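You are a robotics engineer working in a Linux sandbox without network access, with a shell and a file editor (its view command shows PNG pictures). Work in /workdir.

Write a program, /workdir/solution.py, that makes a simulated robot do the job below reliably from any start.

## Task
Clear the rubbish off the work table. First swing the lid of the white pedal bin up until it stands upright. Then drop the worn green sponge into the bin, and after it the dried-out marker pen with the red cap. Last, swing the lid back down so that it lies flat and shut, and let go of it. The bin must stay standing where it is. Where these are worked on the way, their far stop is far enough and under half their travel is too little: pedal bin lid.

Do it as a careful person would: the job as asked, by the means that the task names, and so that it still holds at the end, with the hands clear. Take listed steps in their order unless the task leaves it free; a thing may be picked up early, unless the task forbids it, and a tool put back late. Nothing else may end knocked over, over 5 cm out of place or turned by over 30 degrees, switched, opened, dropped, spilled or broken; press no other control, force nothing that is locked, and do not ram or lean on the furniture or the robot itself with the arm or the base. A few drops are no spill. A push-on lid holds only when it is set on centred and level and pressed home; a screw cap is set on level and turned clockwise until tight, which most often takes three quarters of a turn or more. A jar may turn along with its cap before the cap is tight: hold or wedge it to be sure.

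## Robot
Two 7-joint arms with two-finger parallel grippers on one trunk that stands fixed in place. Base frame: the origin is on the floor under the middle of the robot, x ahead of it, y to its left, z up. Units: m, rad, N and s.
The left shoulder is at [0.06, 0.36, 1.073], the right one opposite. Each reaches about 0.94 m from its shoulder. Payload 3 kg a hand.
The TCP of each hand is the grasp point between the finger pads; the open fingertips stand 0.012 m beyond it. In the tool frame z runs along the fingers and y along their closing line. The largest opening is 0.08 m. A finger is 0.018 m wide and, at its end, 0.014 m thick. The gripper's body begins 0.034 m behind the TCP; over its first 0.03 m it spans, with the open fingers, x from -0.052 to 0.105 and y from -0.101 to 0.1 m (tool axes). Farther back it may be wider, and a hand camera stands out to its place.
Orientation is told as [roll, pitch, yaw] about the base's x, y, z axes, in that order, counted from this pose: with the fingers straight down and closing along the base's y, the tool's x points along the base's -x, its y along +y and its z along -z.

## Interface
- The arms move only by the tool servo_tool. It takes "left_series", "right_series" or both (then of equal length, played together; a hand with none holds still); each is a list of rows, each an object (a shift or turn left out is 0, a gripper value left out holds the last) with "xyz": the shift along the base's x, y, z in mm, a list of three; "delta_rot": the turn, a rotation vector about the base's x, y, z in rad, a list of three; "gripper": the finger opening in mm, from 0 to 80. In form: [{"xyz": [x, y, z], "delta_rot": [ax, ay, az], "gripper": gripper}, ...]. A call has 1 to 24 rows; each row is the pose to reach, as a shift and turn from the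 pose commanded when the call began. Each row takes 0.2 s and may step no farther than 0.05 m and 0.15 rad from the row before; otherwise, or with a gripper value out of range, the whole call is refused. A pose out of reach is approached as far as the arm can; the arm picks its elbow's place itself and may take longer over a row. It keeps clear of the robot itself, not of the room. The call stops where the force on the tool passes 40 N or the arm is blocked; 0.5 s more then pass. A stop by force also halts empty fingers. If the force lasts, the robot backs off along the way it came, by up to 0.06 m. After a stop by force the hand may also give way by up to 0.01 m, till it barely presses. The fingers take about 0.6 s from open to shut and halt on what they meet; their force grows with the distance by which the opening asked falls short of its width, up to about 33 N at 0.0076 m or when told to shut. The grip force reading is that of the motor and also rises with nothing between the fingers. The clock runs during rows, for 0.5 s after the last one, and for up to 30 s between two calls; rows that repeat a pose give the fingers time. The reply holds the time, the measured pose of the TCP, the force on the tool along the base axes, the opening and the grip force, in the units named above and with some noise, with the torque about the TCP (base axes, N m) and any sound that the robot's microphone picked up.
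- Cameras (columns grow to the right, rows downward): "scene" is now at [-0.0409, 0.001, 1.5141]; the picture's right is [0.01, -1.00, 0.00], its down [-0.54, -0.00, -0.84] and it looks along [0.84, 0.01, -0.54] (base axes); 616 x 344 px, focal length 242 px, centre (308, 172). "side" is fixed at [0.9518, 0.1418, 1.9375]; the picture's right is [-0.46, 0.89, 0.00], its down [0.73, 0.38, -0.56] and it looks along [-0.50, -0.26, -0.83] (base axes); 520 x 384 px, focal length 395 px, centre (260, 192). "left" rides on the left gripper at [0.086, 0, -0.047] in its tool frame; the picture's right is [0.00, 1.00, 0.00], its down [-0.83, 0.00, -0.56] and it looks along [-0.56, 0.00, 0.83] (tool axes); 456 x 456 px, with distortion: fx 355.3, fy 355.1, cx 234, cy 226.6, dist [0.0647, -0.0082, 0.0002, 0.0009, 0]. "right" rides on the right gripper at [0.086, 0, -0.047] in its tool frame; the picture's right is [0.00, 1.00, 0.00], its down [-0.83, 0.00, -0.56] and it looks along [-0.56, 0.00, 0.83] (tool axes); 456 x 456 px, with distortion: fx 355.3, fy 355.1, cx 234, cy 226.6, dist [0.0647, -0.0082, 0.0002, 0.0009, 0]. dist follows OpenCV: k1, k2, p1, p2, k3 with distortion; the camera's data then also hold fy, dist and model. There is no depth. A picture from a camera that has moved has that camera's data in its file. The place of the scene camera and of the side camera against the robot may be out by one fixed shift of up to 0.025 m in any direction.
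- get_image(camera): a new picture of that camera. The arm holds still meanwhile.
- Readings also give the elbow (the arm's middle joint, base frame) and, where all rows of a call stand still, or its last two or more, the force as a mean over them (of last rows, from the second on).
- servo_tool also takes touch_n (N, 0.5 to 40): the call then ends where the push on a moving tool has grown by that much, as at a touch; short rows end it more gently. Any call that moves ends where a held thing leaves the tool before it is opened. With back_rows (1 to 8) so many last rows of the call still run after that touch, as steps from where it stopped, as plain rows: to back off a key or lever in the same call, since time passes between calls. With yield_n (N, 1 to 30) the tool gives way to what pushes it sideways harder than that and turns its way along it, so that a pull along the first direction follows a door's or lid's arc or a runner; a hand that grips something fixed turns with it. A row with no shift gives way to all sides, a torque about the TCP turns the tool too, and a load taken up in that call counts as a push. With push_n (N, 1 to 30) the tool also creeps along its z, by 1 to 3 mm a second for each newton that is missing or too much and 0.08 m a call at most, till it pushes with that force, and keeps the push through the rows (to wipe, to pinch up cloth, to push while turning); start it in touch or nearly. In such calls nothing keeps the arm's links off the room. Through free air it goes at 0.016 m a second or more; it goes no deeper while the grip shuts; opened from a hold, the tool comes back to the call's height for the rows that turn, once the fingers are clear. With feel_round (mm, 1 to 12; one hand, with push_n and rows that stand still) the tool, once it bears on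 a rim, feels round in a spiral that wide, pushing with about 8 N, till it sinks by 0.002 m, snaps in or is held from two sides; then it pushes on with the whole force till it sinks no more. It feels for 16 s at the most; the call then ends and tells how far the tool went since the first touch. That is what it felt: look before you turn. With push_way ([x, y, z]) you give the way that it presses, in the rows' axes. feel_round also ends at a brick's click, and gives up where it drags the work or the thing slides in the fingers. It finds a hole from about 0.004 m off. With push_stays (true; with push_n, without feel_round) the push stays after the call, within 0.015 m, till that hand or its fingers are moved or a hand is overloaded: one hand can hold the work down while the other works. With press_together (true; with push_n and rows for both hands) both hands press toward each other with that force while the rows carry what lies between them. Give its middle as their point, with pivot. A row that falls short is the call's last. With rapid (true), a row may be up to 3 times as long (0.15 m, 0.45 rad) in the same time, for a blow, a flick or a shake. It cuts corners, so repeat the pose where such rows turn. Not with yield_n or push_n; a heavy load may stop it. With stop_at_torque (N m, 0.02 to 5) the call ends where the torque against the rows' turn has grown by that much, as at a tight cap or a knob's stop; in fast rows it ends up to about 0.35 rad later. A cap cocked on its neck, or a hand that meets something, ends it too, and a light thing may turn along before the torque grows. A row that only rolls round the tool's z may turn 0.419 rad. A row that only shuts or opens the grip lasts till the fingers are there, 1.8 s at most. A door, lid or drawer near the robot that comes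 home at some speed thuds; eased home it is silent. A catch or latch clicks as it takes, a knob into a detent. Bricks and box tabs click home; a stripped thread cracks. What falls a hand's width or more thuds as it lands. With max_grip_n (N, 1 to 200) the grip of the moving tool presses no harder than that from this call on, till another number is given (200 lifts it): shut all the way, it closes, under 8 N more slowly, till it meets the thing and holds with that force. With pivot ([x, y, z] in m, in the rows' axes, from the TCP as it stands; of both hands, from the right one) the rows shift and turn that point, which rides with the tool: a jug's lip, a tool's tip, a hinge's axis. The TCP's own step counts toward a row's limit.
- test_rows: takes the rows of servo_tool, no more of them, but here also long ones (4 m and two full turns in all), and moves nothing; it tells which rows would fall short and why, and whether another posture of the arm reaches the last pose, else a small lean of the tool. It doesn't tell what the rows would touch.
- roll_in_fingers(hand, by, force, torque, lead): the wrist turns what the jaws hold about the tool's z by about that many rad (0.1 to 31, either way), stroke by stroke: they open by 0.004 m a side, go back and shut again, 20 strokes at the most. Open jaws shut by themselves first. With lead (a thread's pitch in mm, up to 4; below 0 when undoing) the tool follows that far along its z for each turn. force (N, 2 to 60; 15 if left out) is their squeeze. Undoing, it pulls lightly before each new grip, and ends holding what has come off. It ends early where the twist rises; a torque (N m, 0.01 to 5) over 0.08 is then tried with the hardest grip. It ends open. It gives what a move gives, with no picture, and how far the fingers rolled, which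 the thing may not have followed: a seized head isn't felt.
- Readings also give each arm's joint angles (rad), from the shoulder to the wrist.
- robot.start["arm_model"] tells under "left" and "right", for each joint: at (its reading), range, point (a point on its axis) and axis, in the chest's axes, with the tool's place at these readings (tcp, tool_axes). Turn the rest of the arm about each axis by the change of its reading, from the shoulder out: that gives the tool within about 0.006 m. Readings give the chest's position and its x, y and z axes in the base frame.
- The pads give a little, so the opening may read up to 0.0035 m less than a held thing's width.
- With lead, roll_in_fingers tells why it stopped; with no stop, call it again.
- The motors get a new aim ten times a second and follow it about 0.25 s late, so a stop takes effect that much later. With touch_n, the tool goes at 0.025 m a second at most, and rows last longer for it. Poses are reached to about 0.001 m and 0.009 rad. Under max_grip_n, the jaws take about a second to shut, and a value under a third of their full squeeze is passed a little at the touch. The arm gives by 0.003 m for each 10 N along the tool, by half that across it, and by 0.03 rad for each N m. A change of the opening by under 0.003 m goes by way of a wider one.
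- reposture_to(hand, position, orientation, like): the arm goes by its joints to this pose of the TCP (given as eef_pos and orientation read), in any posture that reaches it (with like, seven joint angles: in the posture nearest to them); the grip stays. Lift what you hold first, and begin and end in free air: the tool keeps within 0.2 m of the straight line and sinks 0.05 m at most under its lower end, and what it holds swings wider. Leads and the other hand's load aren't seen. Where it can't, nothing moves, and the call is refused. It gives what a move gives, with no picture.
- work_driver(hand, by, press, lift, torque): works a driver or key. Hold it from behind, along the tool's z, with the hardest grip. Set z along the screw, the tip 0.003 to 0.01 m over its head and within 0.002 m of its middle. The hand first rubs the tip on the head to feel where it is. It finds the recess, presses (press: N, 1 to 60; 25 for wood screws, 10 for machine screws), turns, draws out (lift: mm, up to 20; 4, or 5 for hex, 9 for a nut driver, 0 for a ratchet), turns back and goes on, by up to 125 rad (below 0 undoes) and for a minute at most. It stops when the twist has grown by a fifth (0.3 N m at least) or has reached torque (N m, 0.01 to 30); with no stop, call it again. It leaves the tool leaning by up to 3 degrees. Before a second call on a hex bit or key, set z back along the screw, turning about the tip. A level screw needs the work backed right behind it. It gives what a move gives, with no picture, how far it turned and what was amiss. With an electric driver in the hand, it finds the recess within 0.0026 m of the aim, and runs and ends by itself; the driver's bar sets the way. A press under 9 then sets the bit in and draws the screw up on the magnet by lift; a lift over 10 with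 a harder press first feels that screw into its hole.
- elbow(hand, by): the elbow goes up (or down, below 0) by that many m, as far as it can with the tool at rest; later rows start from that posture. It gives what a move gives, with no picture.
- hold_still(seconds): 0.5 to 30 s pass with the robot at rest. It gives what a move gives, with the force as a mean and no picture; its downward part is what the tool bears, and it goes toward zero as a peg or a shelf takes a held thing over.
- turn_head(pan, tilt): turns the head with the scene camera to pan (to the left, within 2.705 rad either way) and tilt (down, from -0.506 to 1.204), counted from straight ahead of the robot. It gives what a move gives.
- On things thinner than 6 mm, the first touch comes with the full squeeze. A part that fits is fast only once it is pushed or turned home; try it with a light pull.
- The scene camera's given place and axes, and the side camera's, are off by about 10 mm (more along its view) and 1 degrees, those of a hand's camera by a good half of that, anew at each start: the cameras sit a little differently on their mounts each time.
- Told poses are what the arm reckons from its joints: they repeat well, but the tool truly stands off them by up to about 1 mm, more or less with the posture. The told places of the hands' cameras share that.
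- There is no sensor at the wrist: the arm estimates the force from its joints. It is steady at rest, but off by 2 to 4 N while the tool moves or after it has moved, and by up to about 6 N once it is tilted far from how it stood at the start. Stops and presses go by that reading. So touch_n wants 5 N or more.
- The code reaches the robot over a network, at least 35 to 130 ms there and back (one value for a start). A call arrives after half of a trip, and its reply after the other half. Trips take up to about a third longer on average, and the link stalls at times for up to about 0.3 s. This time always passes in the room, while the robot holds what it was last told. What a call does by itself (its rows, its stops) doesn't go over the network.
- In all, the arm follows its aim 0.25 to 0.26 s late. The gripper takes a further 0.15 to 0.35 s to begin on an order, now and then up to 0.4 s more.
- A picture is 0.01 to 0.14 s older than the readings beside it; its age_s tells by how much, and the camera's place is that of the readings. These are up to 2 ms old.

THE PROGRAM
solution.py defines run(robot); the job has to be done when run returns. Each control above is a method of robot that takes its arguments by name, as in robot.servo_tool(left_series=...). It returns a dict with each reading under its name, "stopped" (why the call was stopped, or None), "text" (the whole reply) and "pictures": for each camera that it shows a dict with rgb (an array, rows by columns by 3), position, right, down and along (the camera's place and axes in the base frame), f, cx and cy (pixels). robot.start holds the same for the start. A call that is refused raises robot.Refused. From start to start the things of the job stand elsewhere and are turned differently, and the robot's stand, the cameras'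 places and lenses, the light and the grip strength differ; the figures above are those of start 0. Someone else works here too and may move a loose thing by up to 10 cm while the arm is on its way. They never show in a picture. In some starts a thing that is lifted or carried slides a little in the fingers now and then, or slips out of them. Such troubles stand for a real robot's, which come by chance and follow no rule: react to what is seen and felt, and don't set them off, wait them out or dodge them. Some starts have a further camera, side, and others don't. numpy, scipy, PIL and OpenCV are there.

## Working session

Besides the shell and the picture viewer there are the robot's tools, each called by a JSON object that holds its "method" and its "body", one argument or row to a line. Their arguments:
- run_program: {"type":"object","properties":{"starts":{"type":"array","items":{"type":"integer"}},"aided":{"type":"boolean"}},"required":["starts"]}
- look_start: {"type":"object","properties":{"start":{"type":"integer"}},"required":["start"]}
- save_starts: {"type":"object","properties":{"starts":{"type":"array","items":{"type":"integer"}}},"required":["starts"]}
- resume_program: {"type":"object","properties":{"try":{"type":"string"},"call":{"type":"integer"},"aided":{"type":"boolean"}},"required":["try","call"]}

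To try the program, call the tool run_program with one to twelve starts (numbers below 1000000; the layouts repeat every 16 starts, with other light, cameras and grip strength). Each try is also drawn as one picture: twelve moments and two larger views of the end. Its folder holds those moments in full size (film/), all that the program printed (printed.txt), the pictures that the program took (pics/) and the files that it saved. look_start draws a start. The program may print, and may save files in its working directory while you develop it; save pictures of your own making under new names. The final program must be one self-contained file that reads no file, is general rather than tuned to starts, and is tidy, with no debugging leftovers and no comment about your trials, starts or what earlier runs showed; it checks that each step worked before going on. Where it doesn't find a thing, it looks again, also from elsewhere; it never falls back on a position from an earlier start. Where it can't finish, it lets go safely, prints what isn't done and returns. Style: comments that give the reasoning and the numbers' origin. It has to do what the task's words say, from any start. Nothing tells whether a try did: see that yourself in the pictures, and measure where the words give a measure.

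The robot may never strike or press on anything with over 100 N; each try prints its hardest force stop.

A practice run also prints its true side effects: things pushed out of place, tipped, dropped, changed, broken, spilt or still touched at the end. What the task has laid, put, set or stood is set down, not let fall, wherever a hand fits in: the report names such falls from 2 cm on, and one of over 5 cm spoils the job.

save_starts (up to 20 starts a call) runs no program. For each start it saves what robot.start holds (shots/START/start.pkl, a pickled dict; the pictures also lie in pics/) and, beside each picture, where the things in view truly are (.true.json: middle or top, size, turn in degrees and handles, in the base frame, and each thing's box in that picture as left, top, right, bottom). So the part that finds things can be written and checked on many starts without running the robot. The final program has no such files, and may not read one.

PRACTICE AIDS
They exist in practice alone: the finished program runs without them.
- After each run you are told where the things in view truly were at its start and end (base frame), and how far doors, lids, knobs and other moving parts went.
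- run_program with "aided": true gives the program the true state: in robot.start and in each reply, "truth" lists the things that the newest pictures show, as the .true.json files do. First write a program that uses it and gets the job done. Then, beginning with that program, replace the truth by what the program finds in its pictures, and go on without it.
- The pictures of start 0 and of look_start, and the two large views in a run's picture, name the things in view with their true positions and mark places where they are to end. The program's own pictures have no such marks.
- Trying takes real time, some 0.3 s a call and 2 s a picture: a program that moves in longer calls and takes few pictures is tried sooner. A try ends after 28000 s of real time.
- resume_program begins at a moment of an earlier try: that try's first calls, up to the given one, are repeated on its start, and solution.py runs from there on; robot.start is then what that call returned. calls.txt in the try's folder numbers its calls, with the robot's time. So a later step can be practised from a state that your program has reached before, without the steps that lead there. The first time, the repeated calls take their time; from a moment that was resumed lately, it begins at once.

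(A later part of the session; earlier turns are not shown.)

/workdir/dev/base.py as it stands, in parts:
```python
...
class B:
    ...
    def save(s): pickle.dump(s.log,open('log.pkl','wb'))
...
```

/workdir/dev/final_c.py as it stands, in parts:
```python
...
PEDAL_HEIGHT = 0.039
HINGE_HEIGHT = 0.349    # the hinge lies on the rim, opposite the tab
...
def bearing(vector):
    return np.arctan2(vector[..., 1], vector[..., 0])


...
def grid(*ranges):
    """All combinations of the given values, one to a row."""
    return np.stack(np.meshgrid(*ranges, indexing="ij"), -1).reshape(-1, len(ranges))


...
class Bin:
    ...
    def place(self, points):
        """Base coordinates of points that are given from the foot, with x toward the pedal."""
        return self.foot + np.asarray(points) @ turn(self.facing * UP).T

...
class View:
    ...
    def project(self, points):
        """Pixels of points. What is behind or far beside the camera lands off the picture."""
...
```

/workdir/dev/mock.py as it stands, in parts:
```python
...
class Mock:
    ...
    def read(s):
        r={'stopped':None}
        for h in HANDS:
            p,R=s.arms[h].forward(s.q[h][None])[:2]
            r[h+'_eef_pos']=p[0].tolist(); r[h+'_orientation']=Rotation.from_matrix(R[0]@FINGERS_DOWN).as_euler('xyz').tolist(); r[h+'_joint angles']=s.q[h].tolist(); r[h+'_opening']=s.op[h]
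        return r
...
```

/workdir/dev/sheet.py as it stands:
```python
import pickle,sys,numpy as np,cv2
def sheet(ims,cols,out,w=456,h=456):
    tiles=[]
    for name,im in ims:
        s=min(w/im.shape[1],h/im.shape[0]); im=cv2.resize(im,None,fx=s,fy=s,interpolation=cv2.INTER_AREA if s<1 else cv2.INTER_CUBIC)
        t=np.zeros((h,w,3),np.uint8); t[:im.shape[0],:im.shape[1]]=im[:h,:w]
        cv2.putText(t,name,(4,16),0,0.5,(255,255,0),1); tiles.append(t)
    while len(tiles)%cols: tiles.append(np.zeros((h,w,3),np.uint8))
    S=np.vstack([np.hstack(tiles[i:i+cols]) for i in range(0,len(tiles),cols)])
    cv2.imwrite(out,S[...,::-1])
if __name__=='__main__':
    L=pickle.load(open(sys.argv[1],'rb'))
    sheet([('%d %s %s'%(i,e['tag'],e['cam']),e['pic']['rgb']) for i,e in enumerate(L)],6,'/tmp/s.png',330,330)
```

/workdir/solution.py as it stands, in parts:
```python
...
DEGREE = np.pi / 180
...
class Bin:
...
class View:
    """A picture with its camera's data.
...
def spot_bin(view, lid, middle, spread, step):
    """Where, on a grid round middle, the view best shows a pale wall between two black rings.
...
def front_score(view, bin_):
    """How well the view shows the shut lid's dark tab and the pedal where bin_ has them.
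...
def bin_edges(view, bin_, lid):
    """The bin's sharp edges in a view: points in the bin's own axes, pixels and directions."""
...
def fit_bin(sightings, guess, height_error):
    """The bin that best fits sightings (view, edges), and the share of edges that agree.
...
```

View /tmp/m79.png

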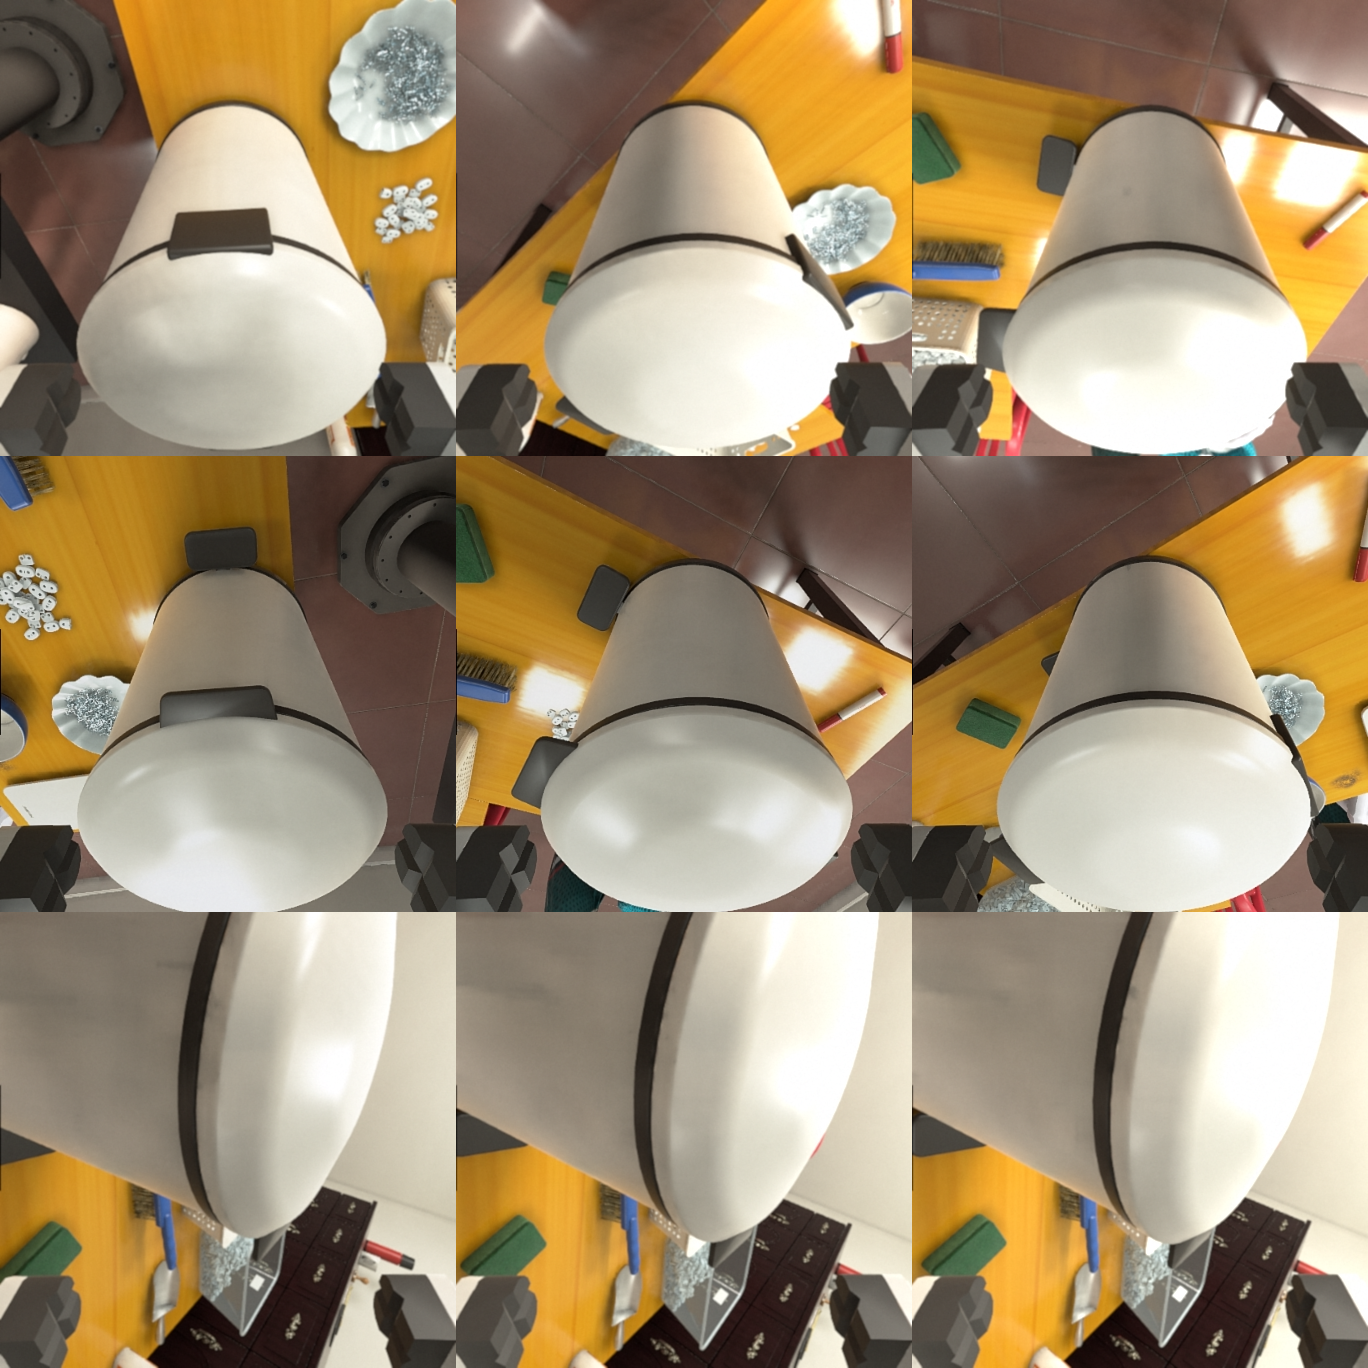

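```bash
cd /workdir && cat dev/v0.py; ls dev; cat > dev/rp.py <<'EOF'
# replay the survey of a run from its pictures
import sys,json,glob,os
import numpy as np
from PIL import Image
src=open('/workdir/solution.py').read()
exec(src)
np.set_printoptions(precision=4,suppress=True,linewidth=200)
def pic(p):
    d=json.load(open(p[:-4]+'.json')); d['rgb']=np.array(Image.open(p).convert('RGB')); return d
def views(run):
    mounts={c:np.zeros(6) for c in ('scene','left','right')}
    out=[]
    for p in sorted(glob.glob(f'/workdir/runs/{run}/pics/*.png')):
        n,c=os.path.basename(p)[:-4].split('_')[:2]
        if int(n)>0 and c in mounts: out.append(View(c,pic(p),mounts[c])); out[-1].name=os.path.basename(p)
    return out
if __name__=='__main__':
    V=views(sys.argv[1])
    view=V[0]
    foot,_=spot_bin(view,0,np.array([0.62,0,0.72]),(0.24,0.6,0.15),0.015)
    foot,score=spot_bin(view,0,foot,(0.04,0.04,0.04),0.005); print(foot,score)
    rough=Bin(foot,np.pi); b,a=fit_bin([(view,bin_edges(view,rough,0))],rough,1.0); print(b,a)
    spots=[(v,*spot_bin(v,0,b.foot,(.06,.06,.06),.005)) for v in V[:7]]
    F=np.arange(0,360,2)*DEGREE
    for v,f,s in spots:
        sc=np.array([front_score(v,Bin(f,x)) for x in F]); print(v.name,f,round(s,2),'front',np.degrees(F[sc.argmax()]),sc.max().round(2))
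    sp=[(v,f) for v,f,s in spots if s>.35]
    sc=np.array([sum(front_score(v,Bin(f,x)) for v,f in sp) for x in F]); print(np.degrees(F[sc.argmax()]),sc.max()); print(sc.round(2))
EOF
python3 dev/rp.py 035_start79
```

```text
import pickle,json,glob,time,sys
exec(''.join(open(f'/workdir/dev/{f}.py').read() for f in ('p1_head','p2_vision','p2b_items','p3_arm','p4_poses')))
np.set_printoptions(precision=3,suppress=True,linewidth=200)
sys.path.insert(0,'/workdir/dev')
from sheet import sheet
def things(s):
    T={}
    for f in glob.glob(f'shots/{s}/pics/*.true.json'):
        for t in json.load(open(f))['things']: T[t['name']]=t
    return T
def tbin(T):
    l=T['pedal bin lid']; return Bin(np.array([*T['pedal bin']['centre'][:2],.7]),float(bearing(np.array(l['axis']))+np.pi/2))
def tsponge(T):
    c=np.array(T['sponge']['corners']); e=max([c[1]-c[0],c[2]-c[1]],key=lambda v:np.hypot(*v[:2])); return np.array(T['sponge']['centre']),float(bearing(e))
def tmarker(T): return np.array(T['marker pen']['centre']),np.radians(T['marker pen']['yaw'])
RUNS=['004_start0','004_start2','004_start8','004_start15','005_start0']
def log(r): return pickle.load(open(f'runs/{r}/log.pkl','rb'))
base.py
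cam.py
cmp.py
dbg.py
e1.py
e2.py
e3.py
ed.py
final_a.py
final_b.py
final_c.py
kin.py
m12.py
mk.sh
mock.py
moved.py
p1_head.py
p2_vision.py
p2b_items.py
p3_arm.py
p4_poses.py
p5_robot.py
p6_job.py
pk.py
rd.py
rec.py
replay.py
s1.py
s2.py
s3.py
s4.py
s5.py
s6.py
sheet.py
stress.py
v0.py
v1.py
v2.py
v3.py
v4.py
v5.py
v6.py
v7.py
v8.py
v9.py
w1.py
w2.py
w3.py
w4.py
w5.py
w6.py
w7.py
w8.py
w9.py
wide.py
wide2.py
[ 0.59  -0.125  0.685] 0.80303395
Bin(foot=array([ 0.5707, -0.1192,  0.7058]), facing=np.float64(3.1419746191047295)) 0.984375
002_scene.png [ 0.5957 -0.1242  0.6758] 0.81 front 164.0 0.19
015_left.png [ 0.5707 -0.1242  0.6758] 0.62 front 84.0 0.02
020_left.png [ 0.5807 -0.1242  0.6758] 0.6 front 188.0 0.1
025_left.png [ 0.5857 -0.1092  0.6808] 0.67 front 182.0 0.05
035_right.png [ 0.5757 -0.1042  0.6808] 0.72 front 264.0 0.3
040_right.png [ 0.5807 -0.1092  0.6858] 0.76 front 272.0 0.18
045_right.png [ 0.5757 -0.1142  0.6908] 0.71 front 160.0 0.05
194.0 0.317366361618042
[0.   0.   0.   0.   0.   0.   0.   0.   0.   0.   0.   0.   0.   0.   0.   0.   0.   0.   0.   0.   0.   0.   0.   0.   0.   0.   0.   0.   0.   0.   0.   0.   0.   0.   0.   0.   0.   0.   0.
 0.   0.   0.02 0.02 0.   0.   0.   0.   0.   0.   0.   0.   0.   0.   0.   0.   0.   0.   0.   0.   0.   0.   0.   0.   0.   0.   0.   0.   0.   0.   0.   0.   0.   0.   0.   0.01 0.05 0.06 0.11
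 0.14 0.19 0.21 0.21 0.24 0.2  0.2  0.19 0.17 0.16 0.16 0.17 0.17 0.16 0.15 0.18 0.21 0.22 0.29 0.32 0.29 0.27 0.25 0.23 0.18 0.18 0.15 0.11 0.08 0.08 0.06 0.05 0.05 0.03 0.02 0.01 0.02 0.   0.
 0.   0.   0.   0.   0.   0.02 0.04 0.04 0.07 0.09 0.05 0.04 0.19 0.24 0.29 0.3  0.27 0.28 0.27 0.24 0.02 0.   0.01 0.   0.   0.   0.   0.   0.   0.   0.   0.   0.   0.   0.   0.   0.   0.   0.
 0.   0.   0.   0.   0.   0.   0.   0.   0.   0.   0.   0.   0.   0.   0.   0.   0.   0.   0.   0.   0.   0.   0.   0.  ]
```

```bash
cd /workdir && ls runs | tr '\n' ' '; nproc; cat dev/ed.py dev/mk.sh; cat > dev/f1.py <<'EOF'
import sys; sys.path.insert(0,'/workdir/dev')
from rp import *
import pickle
def things(s):
    T={}
    for f in glob.glob(f'/workdir/shots/{s}/pics/*.true.json'):
        for t in json.load(open(f))['things']: T[t['name']]=t
    return T
def tbin(T):
    l=T['pedal bin lid']; return Bin(np.array([*T['pedal bin']['centre'][:2],.7]),float(bearing(np.array(l['axis']))+np.pi/2))
def survey_runs():
    out=[]
    for d in sorted(glob.glob('/workdir/runs/*_start*')):
        r=os.path.basename(d)
        names=[os.path.basename(p)[:-4].split('_') for p in sorted(glob.glob(d+'/pics/*.png'))]
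        names=[n[1] for n in names if n[0].isdigit() and int(n[0])>0]
        if names[:7]==['scene']+['left']*3+['right']*3: out.append(r)
    return out
def prep(r):
    V=views(r)[:8]; view=V[0]
    foot,_=spot_bin(view,0,np.array([0.62,0,0.72]),(0.24,0.6,0.15),0.015)
    foot,score=spot_bin(view,0,foot,(0.04,0.04,0.04),0.005)
    rough=Bin(foot,np.pi); b,a=fit_bin([(view,bin_edges(view,rough,0))],rough,1.0)
    spots=[(v,*spot_bin(v,0,b.foot,(.06,.06,.06),.005)) for v in V[:7]]
    return dict(run=r,score=score,a=a,b=b.foot,mount=view.mount.copy(),spots=[(f,s) for v,f,s in spots])
if __name__=='__main__':
    from multiprocessing import Pool
    R=survey_runs(); print(len(R))
    with Pool() as P: D=P.map(prep,R)
    pickle.dump(D,open('/workdir/dev/spots.pkl','wb'))
    for d in D: print(d['run'],'%.2f %.2f'%(d['score'],d['a']),np.array([s for f,s in d['spots']]).round(2))
EOF
time OMP_NUM_THREADS=1 OPENBLAS_NUM_THREADS=1 python3 dev/f1.py
```

```text
002_start0 003_start0 004_start0 004_start15 004_start2 004_start8 005_start0 006_start0 007_start0 008_start0 008_start15 008_start2 008_start8 009_start1 009_start3 009_start4 009_start5 009_start6 009_start7 010_start5 011_start7 012_start10 012_start11 012_start12 012_start13 012_start14 012_start9 013_start12 014_start12 015_start12 016_start12 017_start12 018_start12 019_start16 019_start23 019_start26 019_start28 022_start32 022_start33 022_start34 022_start35 022_start36 022_start37 022_start38 022_start39 022_start40 022_start41 022_start42 022_start43 023_start39 024_start39 025_start39 026_start39 027_start39 028_start39 029_start39 030_start39 031_start44 031_start45 031_start46 031_start47 031_start50 031_start52 031_start53 031_start56 032_start10 032_start13 032_start2 033_start10 033_start13 033_start2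 034_start64 034_start65 034_start66 034_start67 034_start68 034_start69 034_start70 034_start71 034_start72 034_start73 034_start74 034_start75 035_start72 035_start76 035_start77 035_start78 035_start79 035_start88 2
import glob
PARTS=[f'/workdir/dev/{f}.py' for f in ('p1_head','p2_vision','p2b_items','p3_arm','p4_poses','p5_robot','p6_job')]
def sub(a,b):
    hits=[p for p in PARTS if a in open(p).read()]
    assert len(hits)==1 and open(hits[0]).read().count(a)==1,(a,hits)
    s=open(hits[0]).read(); open(hits[0],'w').write(s.replace(a,b))
cd /workdir; cat dev/p1_head.py dev/p2_vision.py dev/p2b_items.py dev/p3_arm.py dev/p4_poses.py dev/p5_robot.py dev/p6_job.py "$@" > solution.py; python3 -c "import solution"; rm -rf __pycache__
70
004_start0 0.70 0.95 [0.72 0.7  0.64 0.57 0.67 0.57 0.53]
004_start15 0.76 0.97 [0.76 0.63 0.63 0.66 0.67 0.76 0.67]
004_start2 0.68 1.00 [0.67 0.74 0.62 0.69 0.76 0.66 0.6 ]
004_start8 0.77 1.00 [0.8  0.73 0.76 0.77 0.6  0.72 0.72]
005_start0 0.71 0.97 [0.73 0.68 0.62 0.58 0.66 0.56 0.54]
008_start0 0.72 1.00 [0.72 0.68 0.64 0.57 0.66 0.58 0.55]
008_start15 0.77 0.97 [0.77 0.62 0.64 0.68 0.68 0.76 0.7 ]
008_start2 0.70 1.00 [0.7  0.76 0.63 0.65 0.72 0.67 0.62]
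008_start8 0.78 1.00 [0.81 0.66 0.77 0.79 0.67 0.73 0.72]
009_start1 0.56 1.00 [0.56 0.69 0.61 0.62 0.69 0.66 0.64]
009_start3 0.76 1.00 [0.78 0.73 0.64 0.61 0.74 0.63 0.6 ]
009_start4 0.56 1.00 [0.57 0.66 0.62 0.58 0.69 0.62 0.61]
009_start5 0.78 0.98 [0.79 0.72 0.61 0.59 0.78 0.67 0.62]
009_start6 0.57 0.98 [0.57 0.68 0.62 0.59 0.72 0.61 0.64]
009_start7 0.74 0.97 [0.74 0.69 0.7  0.6  0.72 0.61 0.61]
012_start10 0.63 1.00 [0.64 0.72 0.66 0.63 0.77 0.65 0.64]
012_start11 0.64 1.00 [0.64 0.64 0.64 0.63 0.72 0.61 0.56]
012_start12 0.82 1.00 [0.81 0.71 0.61 0.58 0.69 0.57 0.57]
012_start13 0.56 0.98 [0.58 0.69 0.67 0.64 0.76 0.62 0.61]
012_start14 0.76 0.97 [0.78 0.74 0.69 0.59 0.76 0.63 0.64]
012_start9 0.58 1.00 [0.6  0.69 0.6  0.6  0.77 0.68 0.66]
019_start16 0.65 0.97 [0.65 0.73 0.63 0.63 0.76 0.63 0.58]
019_start23 0.84 0.95 [0.81 0.7  0.61 0.63 0.77 0.65 0.63]
019_start26 0.54 1.00 [0.55 0.69 0.62 0.61 0.71 0.62 0.6 ]
019_start28 0.77 1.00 [0.78 0.68 0.58 0.53 0.74 0.64 0.61]
022_start32 0.77 0.98 [0.78 0.67 0.6  0.54 0.73 0.6  0.56]
022_start33 0.70 1.00 [0.69 0.71 0.62 0.6  0.71 0.65 0.58]
022_start34 0.59 1.00 [0.59 0.76 0.66 0.68 0.71 0.63 0.58]
022_start35 0.75 0.98 [0.75 0.67 0.6  0.56 0.72 0.63 0.58]
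022_start36 0.67 1.00 [0.66 0.68 0.61 0.58 0.75 0.64 0.65]
022_start37 0.84 0.98 [0.84 0.7  0.66 0.62 0.73 0.62 0.58]
022_start38 0.75 0.90 [0.76 0.68 0.6  0.52 0.73 0.62 0.66]
022_start39 0.65 1.00 [0.65 0.74 0.72 0.71 0.7  0.63 0.65]
022_start40 0.78 0.97 [0.77 0.68 0.71 0.72 0.64 0.74 0.76]
022_start41 0.67 1.00 [0.68 0.69 0.62 0.61 0.7  0.61 0.63]
022_start42 0.80 1.00 [0.81 0.72 0.62 0.63 0.72 0.68 0.62]
022_start43 0.59 1.00 [0.59 0.64 0.57 0.54 0.73 0.66 0.64]
023_start39 0.65 1.00 [0.65 0.75 0.72 0.71 0.7  0.62 0.65]
031_start44 0.64 1.00 [0.64 0.68 0.61 0.57 0.69 0.57 0.61]
031_start45 0.71 0.95 [0.72 0.68 0.64 0.65 0.74 0.64 0.6 ]
031_start46 0.64 1.00 [0.66 0.72 0.69 0.62 0.71 0.59 0.6 ]
031_start47 0.73 0.97 [0.72 0.68 0.66 0.69 0.64 0.73 0.67]
031_start50 0.75 1.00 [0.73 0.73 0.64 0.6  0.68 0.65 0.61]
031_start52 0.74 1.00 [0.74 0.7  0.66 0.64 0.74 0.63 0.67]
031_start53 0.62 0.98 [0.62 0.66 0.57 0.53 0.76 0.66 0.64]
031_start56 0.84 0.98 [0.85 0.65 0.68 0.71 0.65 0.78 0.76]
032_start10 0.62 1.00 [0.64 0.72 0.66 0.64 0.76 0.65 0.63]
032_start13 0.56 0.98 [0.58 0.68 0.67 0.64 0.76 0.63 0.62]
032_start2 0.70 1.00 [0.7  0.74 0.63 0.66 0.74 0.68 0.63]
033_start10 0.63 1.00 [0.64 0.72 0.65 0.63 0.74 0.64 0.64]
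033_start13 0.57 0.97 [0.58 0.67 0.66 0.63 0.76 0.63 0.61]
033_start2 0.70 1.00 [0.7  0.74 0.63 0.66 0.72 0.66 0.63]
034_start64 0.85 1.00 [0.84 0.7  0.65 0.55 0.69 0.6  0.62]
034_start65 0.57 1.00 [0.58 0.71 0.66 0.62 0.72 0.64 0.59]
034_start66 0.83 1.00 [0.81 0.7  0.6  0.58 0.75 0.65 0.6 ]
034_start67 0.75 1.00 [0.75 0.68 0.63 0.61 0.73 0.65 0.59]
034_start68 0.65 0.98 [0.64 0.69 0.65 0.59 0.74 0.65 0.71]
034_start69 0.75 0.98 [0.75 0.7  0.66 0.61 0.66 0.55 0.57]
034_start70 0.72 1.00 [0.73 0.73 0.61 0.61 0.69 0.63 0.6 ]
034_start71 0.64 1.00 [0.65 0.62 0.59 0.57 0.77 0.69 0.69]
034_start72 0.79 0.97 [0.79 0.64 0.7  0.69 0.69 0.74 0.74]
034_start73 0.82 0.98 [0.82 0.71 0.59 0.62 0.73 0.63 0.6 ]
034_start74 0.65 1.00 [0.65 0.76 0.67 0.63 0.69 0.57 0.57]
034_start75 0.59 1.00 [0.6  0.73 0.66 0.61 0.63 0.61 0.55]
035_start72 0.80 0.97 [0.8  0.63 0.7  0.69 0.66 0.74 0.75]
035_start76 0.81 0.97 [0.81 0.7  0.6  0.6  0.69 0.62 0.59]
035_start77 0.56 1.00 [0.56 0.72 0.68 0.65 0.75 0.63 0.69]
035_start78 0.75 1.00 [0.73 0.72 0.64 0.61 0.74 0.62 0.65]
035_start79 0.80 0.98 [0.81 0.62 0.6  0.67 0.72 0.76 0.71]
035_start88 0.81 1.00 [0.82 0.69 0.73 0.73 0.67 0.74 0.75]
real	1m4.962s
user	2m1.002s
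sys	0m2.867s
```

```bash
cd /workdir && cat > dev/f2.py <<'EOF'
import sys; sys.path.insert(0,'/workdir/dev')
from f1 import *
D=pickle.load(open('/workdir/dev/spots.pkl','rb'))
F=np.arange(0,360,2)*DEGREE
def wrap(a): return (a+np.pi)%(2*np.pi)-np.pi
def margin(sc,t):
    near=np.abs(wrap(F-t))<14*DEGREE
    far=np.abs(wrap(F-t))>25*DEGREE
    return sc[near].max(),sc[far].max(),np.degrees(wrap(F[sc.argmax()]-t))
def rings_only(view,b):
    return bin_edges(view,Bin(b.foot,bearing(view.position-b.foot)+np.pi),0)
def one(d):
    r=d['run']; V=views(r)[:7]; V[0].mount[:]=d['mount']
    tb=tbin(things(int(r.split('start')[1])%16))
    sp=[(v,f) for v,(f,s) in zip(V,d['spots']) if s>.35]
    old=margin(np.array([sum(front_score(v,Bin(f,x)) for v,f in sp) for x in F]),tb.facing)
    b,a=fit_bin([(v,rings_only(v,Bin(f,0))) for v,f in sp],Bin(sp[-1][1],0.),1.0)
    new=margin(np.array([sum(front_score(v,Bin(b.foot,x)) for v,f in sp) for x in F]),tb.facing)
    return dict(run=r,old=old,new=new,a=a,foot=b.foot,err=b.foot-tb.foot,mounts={v.camera:v.mount.copy() for v in V},t=tb.facing)
if __name__=='__main__':
    from multiprocessing import Pool
    with Pool() as P: E=P.map(one,D)
    pickle.dump(E,open('/workdir/dev/rings.pkl','wb'))
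    for e in E: print(e['run'],'%4.0f'%np.degrees(wrap(e['t'])),'old %.2f %.2f %3.0f'%e['old'],' new %.2f %.2f %3.0f'%e['new'],'agree %.2f'%e['a'],(e['err']*1000).round())
EOF
time OMP_NUM_THREADS=1 OPENBLAS_NUM_THREADS=1 python3 dev/f2.py
```

```text
004_start0 -180 old 0.64 0.04   2  new 0.07 0.01 -14 agree 0.24 [  73.   -8. -139.]
004_start15  -95 old 0.69 0.27   3  new 0.00 0.10 167 agree 0.26 [  48.    1. -170.]
004_start2 -180 old 0.85 0.17   4  new 0.05 0.03  -8 agree 0.19 [  75.    7. -129.]
004_start8   96 old 0.75 0.24   0  new 0.05 0.04   8 agree 0.28 [  54.    2. -158.]
005_start0 -180 old 0.72 0.06   4  new 0.12 0.04  -2 agree 0.30 [  42.   -1. -158.]
008_start0 -180 old 0.55 0.05   4  new 0.11 0.01  -8 agree 0.18 [  88.    1. -129.]
008_start15  -95 old 0.84 0.28   3  new 0.01 0.09 167 agree 0.26 [  49.   -0. -175.]
008_start2 -180 old 0.80 0.10   2  new 0.11 0.11 -34 agree 0.29 [  37.    4. -142.]
008_start8   96 old 0.66 0.38   0  new 0.02 0.10  74 agree 0.27 [  61.   -4. -154.]
009_start1 -180 old 0.89 0.22   0  new 0.10 0.05  -8 agree 0.29 [  50.   -5. -141.]
009_start3 -180 old 0.75 0.08   2  new 0.12 0.08 -12 agree 0.30 [  47.    3. -138.]
009_start4 -178 old 0.83 0.07   4  new 0.10 0.04  -8 agree 0.29 [  45.   -0. -142.]
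009_start5 -180 old 0.93 0.06   0  new 0.11 0.04 -14 agree 0.20 [  55.    4. -148.]
009_start6 -180 old 0.61 0.13   4  new 0.13 0.02 -10 agree 0.30 [  43.    2. -128.]
009_start7 -180 old 0.90 0.09   6  new 0.06 0.06 -28 agree 0.20 [  67.   -5. -130.]
012_start10 -180 old 0.72 0.15   6  new 0.10 0.04  -6 agree 0.30 [  40.    3. -123.]
012_start11 -180 old 0.62 0.12   4  new 0.09 0.06 -12 agree 0.29 [  44.    3. -146.]
012_start12 -180 old 0.90 0.06   4  new 0.06 0.02 -14 agree 0.19 [  70.  -19. -135.]
012_start13 -180 old 1.02 0.06   4  new 0.07 0.05 -16 agree 0.17 [  84.    1. -149.]
012_start14 -180 old 0.89 0.08   0  new 0.13 0.03  -6 agree 0.22 [  60.    1. -127.]
012_start9 -180 old 0.82 0.09   2  new 0.11 0.03  -8 agree 0.29 [  52.    2. -141.]
019_start16 -180 old 0.71 0.05   4  new 0.12 0.08  -6 agree 0.29 [  49.    1. -130.]
019_start23 -180 old 0.95 0.06   4  new 0.12 0.05  -4 agree 0.21 [  74.   -2. -122.]
019_start26 -180 old 0.89 0.25   0  new 0.14 0.06 -12 agree 0.22 [  74.   -3. -113.]
019_start28 -180 old 0.82 0.04   2  new 0.08 0.08 -32 agree 0.30 [  48.   -3. -143.]
022_start32 -180 old 0.71 0.10   2  new 0.15 0.10 -12 agree 0.21 [  55.   -5. -121.]
022_start33 -180 old 0.95 0.09   2  new 0.11 0.07 -12 agree 0.31 [  45.    1. -143.]
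022_start34 -180 old 0.63 0.12   0  new 0.15 0.09  -6 agree 0.21 [  75.   -2. -100.]
022_start35 -180 old 0.60 0.05   4  new 0.06 0.09 -24 agree 0.20 [  72.   -5. -137.]
022_start36 -178 old 0.87 0.05   2  new 0.05 0.04 -18 agree 0.18 [  87.    4. -120.]
022_start37 -180 old 0.92 0.07   4  new 0.15 0.03 -12 agree 0.29 [  38.   -2. -155.]
022_start38 -180 old 0.81 0.09   4  new 0.03 0.05 -34 agree 0.28 [  46.    4. -147.]
022_start39 -180 old 0.96 0.05   0  new 0.09 0.04 -16 agree 0.27 [  52.    7. -153.]
022_start40   96 old 0.37 0.31  -2  new 0.10 0.07   6 agree 0.28 [  51.    9. -146.]
022_start41 -180 old 0.75 0.07   2  new 0.11 0.04 -14 agree 0.28 [  48.   -2. -134.]
022_start42 -180 old 0.75 0.08   2  new 0.09 0.04 -16 agree 0.27 [  35.   -1. -133.]
022_start43 -180 old 0.65 0.07   4  new 0.11 0.05  -6 agree 0.30 [  41.    2. -128.]
023_start39 -180 old 0.82 0.05   2  new 0.09 0.04 -16 agree 0.27 [  51.    7. -153.]
031_start44 -180 old 0.63 0.07   2  new 0.15 0.02 -16 agree 0.20 [  71.  -16. -116.]
031_start45 -180 old 0.86 0.16   0  new 0.08 0.04 -16 agree 0.26 [  57.   -8. -169.]
031_start46 -180 old 0.66 0.06  -2  new 0.07 0.04 -16 agree 0.29 [  45.    7. -139.]
031_start47  -95 old 0.54 0.24   3  new 0.01 0.08 -67 agree 0.18 [  85.    0. -135.]
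031_start50 -180 old 0.83 0.13   2  new 0.16 0.05  -8 agree 0.26 [  36.    6. -129.]
031_start52 -178 old 0.66 0.08   2  new 0.04 0.07 -18 agree 0.30 [  52.   -7. -142.]
031_start53 -180 old 0.57 0.04   2  new 0.06 0.04 -10 agree 0.30 [  46.   -5. -148.]
031_start56   96 old 0.40 0.26  -2  new 0.03 0.05  76 agree 0.27 [  51.    2. -167.]
032_start10 -180 old 0.72 0.14   4  new 0.10 0.04  -8 agree 0.31 [  40.    2. -123.]
032_start13 -180 old 0.97 0.04   4  new 0.07 0.05 -16 agree 0.17 [  83.    2. -149.]
032_start2 -180 old 0.79 0.11   4  new 0.07 0.12 -28 agree 0.24 [  49.   -5. -135.]
033_start10 -180 old 0.77 0.15   6  new 0.10 0.05  -6 agree 0.31 [  38.    4. -124.]
033_start13 -180 old 0.93 0.06   2  new 0.07 0.07 -16 agree 0.17 [  85.    0. -148.]
033_start2 -180 old 0.80 0.11   2  new 0.08 0.09 -26 agree 0.23 [  51.   -5. -135.]
034_start64 -180 old 0.60 0.03  -2  new 0.12 0.10  -4 agree 0.29 [  43.    8. -153.]
034_start65 -180 old 0.91 0.08   4  new 0.21 0.16 -18 agree 0.24 [ 42.  -1. -99.]
034_start66 -180 old 0.80 0.15   4  new 0.08 0.03 -12 agree 0.19 [  89.   12. -135.]
034_start67 -180 old 0.92 0.07   0  new 0.14 0.06 -12 agree 0.22 [  42.   -1. -149.]
034_start68 -178 old 0.68 0.05   2  new 0.05 0.04 -18 agree 0.28 [  48.    4. -147.]
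034_start69 -180 old 0.77 0.20   4  new 0.16 0.03  -4 agree 0.31 [  40.   -1. -124.]
034_start70 -180 old 0.87 0.08   2  new 0.15 0.04 -16 agree 0.20 [  82.   12. -118.]
034_start71 -180 old 0.83 0.08   2  new 0.13 0.04 -10 agree 0.28 [  50.   10. -145.]
034_start72   96 old 0.68 0.28  -2  new 0.09 0.07   6 agree 0.28 [  51.    3. -161.]
034_start73 -180 old 0.70 0.16   4  new 0.15 0.04  -6 agree 0.30 [  36.   -1. -145.]
034_start74 -180 old 0.68 0.07   2  new 0.08 0.16  38 agree 0.22 [  41.    8. -133.]
034_start75 -180 old 0.62 0.10   4  new 0.17 0.09 -14 agree 0.25 [  40.   -2. -113.]
035_start72   96 old 0.70 0.36  -2  new 0.06 0.07  72 agree 0.28 [  49.    1. -161.]
035_start76 -180 old 0.58 0.09   0  new 0.13 0.03 -18 agree 0.33 [  35.    1. -122.]
035_start77 -180 old 0.68 0.05   2  new 0.04 0.07 -20 agree 0.31 [  51.    2. -115.]
035_start78 -180 old 0.83 0.09   4  new 0.10 0.03  -8 agree 0.29 [  50.    3. -139.]
035_start79  -95 old 0.30 0.32 -71  new 0.00 0.04 131 agree 0.27 [  51.   -1. -164.]
035_start88   96 old 0.40 0.40   0  new 0.03 0.09  70 agree 0.28 [  48.   -1. -161.]
real	0m57.977s
user	1m49.624s
sys	0m2.188s
```

```bash
cd /workdir && python3 - <<'EOF'
s=open('dev/f2.py').read()
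s=s.replace("""    return bin_edges(view,Bin(b.foot,bearing(view.position-b.foot)+np.pi),0)
""","""    e=bin_edges(view,b,0); k=e[0][:,2]<HINGE_HEIGHT
    return [x[k] for x in e]
""")
open('dev/f2.py','w').write(s)
EOF
time OMP_NUM_THREADS=1 OPENBLAS_NUM_THREADS=1 python3 dev/f2.py
```

```text
004_start0 -180 old 0.64 0.04   2  new 0.48 0.04   0 agree 0.97 [-0.  1. -2.]
004_start15  -95 old 0.69 0.27   3  new 0.98 0.11  -3 agree 0.93 [-0.  0. -2.]
004_start2 -180 old 0.85 0.17   4  new 0.50 0.14   2 agree 0.95 [-0. -0. -5.]
004_start8   96 old 0.75 0.24   0  new 0.80 0.14   2 agree 0.94 [ 0.  1. -1.]
005_start0 -180 old 0.72 0.06   4  new 0.49 0.04   0 agree 0.94 [-0.  1. -2.]
008_start0 -180 old 0.55 0.05   4  new 0.56 0.04  -4 agree 0.94 [-0.  1. -2.]
008_start15  -95 old 0.84 0.28   3  new 1.09 0.11  -3 agree 0.93 [ 0.  0. -2.]
008_start2 -180 old 0.80 0.10   2  new 0.47 0.06  -2 agree 0.97 [-0. -1. -5.]
008_start8   96 old 0.66 0.38   0  new 0.83 0.26   2 agree 0.94 [ 0.  0. -1.]
009_start1 -180 old 0.89 0.22   0  new 0.68 0.12   4 agree 0.93 [0. 1. 0.]
009_start3 -180 old 0.75 0.08   2  new 0.44 0.03   2 agree 0.95 [ 1.  0. -9.]
009_start4 -178 old 0.83 0.07   4  new 0.48 0.07   2 agree 0.92 [0. 0. 1.]
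009_start5 -180 old 0.93 0.06   0  new 0.67 0.03   2 agree 0.95 [-0.  1.  1.]
009_start6 -180 old 0.61 0.13   4  new 0.38 0.04  -4 agree 0.93 [ 0. -0. -5.]
009_start7 -180 old 0.90 0.09   6  new 0.75 0.08   4 agree 0.95 [-0. -0.  1.]
012_start10 -180 old 0.72 0.15   6  new 0.46 0.06  -4 agree 0.94 [0. 0. 1.]
012_start11 -180 old 0.62 0.12   4  new 0.43 0.10  -4 agree 0.95 [ 0. -0. -7.]
012_start12 -180 old 0.90 0.06   4  new 0.55 0.02   4 agree 0.96 [-0. -0.  0.]
012_start13 -180 old 1.02 0.06   4  new 0.80 0.03   2 agree 0.93 [ 0. -1. -7.]
012_start14 -180 old 0.89 0.08   0  new 0.70 0.07  -2 agree 0.93 [ 0.  1. -1.]
012_start9 -180 old 0.82 0.09   2  new 0.55 0.08   0 agree 0.93 [ 1. -0. -5.]
019_start16 -180 old 0.71 0.05   4  new 0.48 0.04   4 agree 0.95 [ 0.  0. -2.]
019_start23 -180 old 0.95 0.06   4  new 0.65 0.06   4 agree 0.92 [-0.  1. -6.]
019_start26 -180 old 0.89 0.25   0  new 0.59 0.08   4 agree 0.94 [-1. -0.  0.]
019_start28 -180 old 0.82 0.04   2  new 0.67 0.06   0 agree 0.96 [-0.  0. -7.]
022_start32 -180 old 0.71 0.10   2  new 0.51 0.04   2 agree 0.95 [ 0.  1. -1.]
022_start33 -180 old 0.95 0.09   2  new 0.65 0.03   4 agree 0.96 [ 1.  0. -7.]
022_start34 -180 old 0.63 0.12   0  new 0.45 0.16  -4 agree 0.93 [-0. -0.  3.]
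022_start35 -180 old 0.60 0.05   4  new 0.39 0.04   2 agree 0.97 [ 0.  0. -5.]
022_start36 -178 old 0.87 0.05   2  new 0.57 0.02   4 agree 0.95 [ 0.  0. -1.]
022_start37 -180 old 0.92 0.07   4  new 0.53 0.02   2 agree 0.94 [ 0.  0. -9.]
022_start38 -180 old 0.81 0.09   4  new 0.52 0.08   2 agree 0.93 [-0. -0.  1.]
022_start39 -180 old 0.96 0.05   0  new 0.57 0.06  -2 agree 0.93 [ 1. -0. -5.]
022_start40   96 old 0.37 0.31  -2  new 0.68 0.23   2 agree 0.93 [ 0.  1. -2.]
022_start41 -180 old 0.75 0.07   2  new 0.49 0.07   0 agree 0.92 [ 1. -1.  5.]
022_start42 -180 old 0.75 0.08   2  new 0.48 0.04  -2 agree 0.96 [ 1. -1.  8.]
022_start43 -180 old 0.65 0.07   4  new 0.39 0.15  -4 agree 0.94 [ 0. -1.  1.]
023_start39 -180 old 0.82 0.05   2  new 0.58 0.06  -2 agree 0.93 [ 1.  0. -5.]
031_start44 -180 old 0.63 0.07   2  new 0.37 0.05  -4 agree 0.94 [0. 0. 5.]
031_start45 -180 old 0.86 0.16   0  new 0.82 0.06   0 agree 0.92 [ 1.  0. -1.]
031_start46 -180 old 0.66 0.06  -2  new 0.54 0.01  -2 agree 0.92 [ 0. -0. -2.]
031_start47  -95 old 0.54 0.24   3  new 0.57 0.33  -1 agree 0.93 [ 0. -0. -7.]
031_start50 -180 old 0.83 0.13   2  new 0.47 0.11  -4 agree 0.92 [-0. -0. -1.]
031_start52 -178 old 0.66 0.08   2  new 0.40 0.05   6 agree 0.93 [-0.  1. -6.]
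031_start53 -180 old 0.57 0.04   2  new 0.42 0.03   2 agree 0.93 [ 0. -0.  1.]
031_start56   96 old 0.40 0.26  -2  new 0.63 0.22   2 agree 0.94 [-1.  0. -1.]
032_start10 -180 old 0.72 0.14   4  new 0.44 0.06   4 agree 0.94 [ 1. -0.  1.]
032_start13 -180 old 0.97 0.04   4  new 0.81 0.04   2 agree 0.94 [ 0. -1. -7.]
032_start2 -180 old 0.79 0.11   4  new 0.47 0.05  -2 agree 0.96 [-0. -0. -5.]
033_start10 -180 old 0.77 0.15   6  new 0.46 0.07   4 agree 0.94 [ 0. -0.  1.]
033_start13 -180 old 0.93 0.06   2  new 0.90 0.04   2 agree 0.96 [ 0. -1. -7.]
033_start2 -180 old 0.80 0.11   2  new 0.48 0.05  -4 agree 0.96 [-0. -0. -5.]
034_start64 -180 old 0.60 0.03  -2  new 0.42 0.01  -4 agree 0.98 [  0.   0. -10.]
034_start65 -180 old 0.91 0.08   4  new 0.68 0.06   2 agree 0.96 [ 0. -0. -1.]
034_start66 -180 old 0.80 0.15   4  new 0.61 0.08   4 agree 0.97 [-0. -0.  1.]
034_start67 -180 old 0.92 0.07   0  new 0.64 0.02   4 agree 0.97 [0. 0. 8.]
034_start68 -178 old 0.68 0.05   2  new 0.51 0.04   6 agree 0.93 [-0.  0. -5.]
034_start69 -180 old 0.77 0.20   4  new 0.41 0.08   4 agree 0.92 [-0.  0. -2.]
034_start70 -180 old 0.87 0.08   2  new 0.48 0.11   4 agree 0.96 [-0.  0.  0.]
034_start71 -180 old 0.83 0.08   2  new 0.71 0.08   4 agree 0.93 [ 0.  1. -0.]
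034_start72   96 old 0.68 0.28  -2  new 0.72 0.31   2 agree 0.93 [-0.  0.  0.]
034_start73 -180 old 0.70 0.16   4  new 0.47 0.10  -2 agree 0.95 [ 1. -1. -2.]
034_start74 -180 old 0.68 0.07   2  new 0.37 0.13  -4 agree 0.98 [-0. -1.  0.]
034_start75 -180 old 0.62 0.10   4  new 0.32 0.06   2 agree 0.98 [-0.  0. -2.]
035_start72   96 old 0.70 0.36  -2  new 0.65 0.25   2 agree 0.93 [-0.  0.  1.]
035_start76 -180 old 0.58 0.09   0  new 0.43 0.05  -4 agree 0.93 [ 0. -0. -4.]
035_start77 -180 old 0.68 0.05   2  new 0.43 0.06  -4 agree 0.92 [-0. -0. -3.]
035_start78 -180 old 0.83 0.09   4  new 0.56 0.01   2 agree 0.93 [-0. -0. -4.]
035_start79  -95 old 0.30 0.32 -71  new 0.74 0.17  -1 agree 0.93 [0. 1. 2.]
035_start88   96 old 0.40 0.40   0  new 0.49 0.22   4 agree 0.94 [-0. -0. -2.]
real	0m41.804s
user	1m19.101s
sys	0m2.101s
```

```bash
cd /workdir && cat > dev/f3.py <<'EOF'
import sys; sys.path.insert(0,'/workdir/dev')
from f2 import *
E=pickle.load(open('/workdir/dev/rings.pkl','rb'))
def load(e):
    V=views(e['run'])[:7]
    for v in V: v.mount[:]=e['mounts'][v.camera]
    return V
if __name__=='__main__':
    for e in E:
        if e['new'][1]/e['new'][0]>.28:
            V=load(e); S=np.array([[front_score(v,Bin(e['foot'],x)) for x in F] for v in V])
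            far=np.abs(wrap(F-e['t']))>25*DEGREE; k=np.argmax(S.sum(0)*far); t=np.argmax(S.sum(0))
            print(e['run'],'false at %4.0f off'%np.degrees(wrap(F[k]-e['t'])),S[:,k].round(2),'true',S[:,t].round(2))
    # sheet of the frontal views
    ims=[]
    seen=set()
    for e in E[::-1]:
        l=int(e['run'].split('start')[1])%16
        if l in seen: continue
        seen.add(l); V=load(e)[1:]
        v=max(V,key=lambda v:np.cos(bearing(v.position-e['foot'])-e['t']))
        im=v.rgb.astype(np.uint8).copy(); b=Bin(e['foot'],e['t'])
        for pts,c in ((grid((0.132,0.140),np.linspace(-.03,.03,9),[HINGE_HEIGHT+.004]),(255,0,0)),(grid((0.132,0.140),(-.054,-.046,.046,.054),[HINGE_HEIGHT+.004]),(0,160,0)),(grid((.14,.155,.17,.185),(-.06,-.045,-.03,0,.03,.045,.06),[PEDAL_HEIGHT]),(255,0,255))):
            for p in v.project(b.place(pts)): cv2.circle(im,(int(round(p[0])),int(round(p[1]))),1,c,-1)
        ims.append(im[10:330,70:400])
    Image.fromarray(np.vstack([np.hstack(ims[i*4:i*4+4]) for i in range(4)])).save('/tmp/fr.png')
EOF
python3 dev/f3.py
```

```text
008_start8 false at   68 off [0.18 0.   0.   0.   0.   0.   0.08] true [0.14 0.06 0.43 0.   0.   0.   0.2 ]
022_start34 false at   26 off [0.   0.   0.   0.   0.02 0.13 0.  ] true [0.01 0.   0.2  0.   0.   0.   0.24]
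022_start40 false at   70 off [0.21 0.   0.   0.   0.   0.   0.02] true [0.13 0.   0.2  0.   0.   0.   0.36]
022_start43 false at   26 off [0.   0.   0.   0.   0.   0.15 0.  ] true [0.06 0.   0.15 0.   0.   0.   0.18]
031_start47 false at  -71 off [0.   0.   0.   0.09 0.   0.12 0.11] true [0.   0.   0.   0.   0.26 0.3  0.  ]
031_start56 false at   74 off [0.22 0.   0.   0.   0.   0.   0.  ] true [0.1  0.   0.21 0.   0.   0.   0.33]
034_start72 false at   70 off [0.21 0.   0.02 0.   0.   0.   0.09] true [0.07 0.05 0.24 0.   0.   0.   0.36]
034_start74 false at   26 off [0.   0.   0.   0.02 0.   0.12 0.  ] true [0.08 0.   0.13 0.   0.   0.   0.16]
035_start72 false at   66 off [0.13 0.   0.02 0.   0.   0.   0.1 ] true [0.07 0.03 0.23 0.   0.   0.   0.32]
035_start88 false at   68 off [0.11 0.   0.01 0.   0.   0.   0.09] true [0.12 0.01 0.09 0.   0.   0.   0.28]
```

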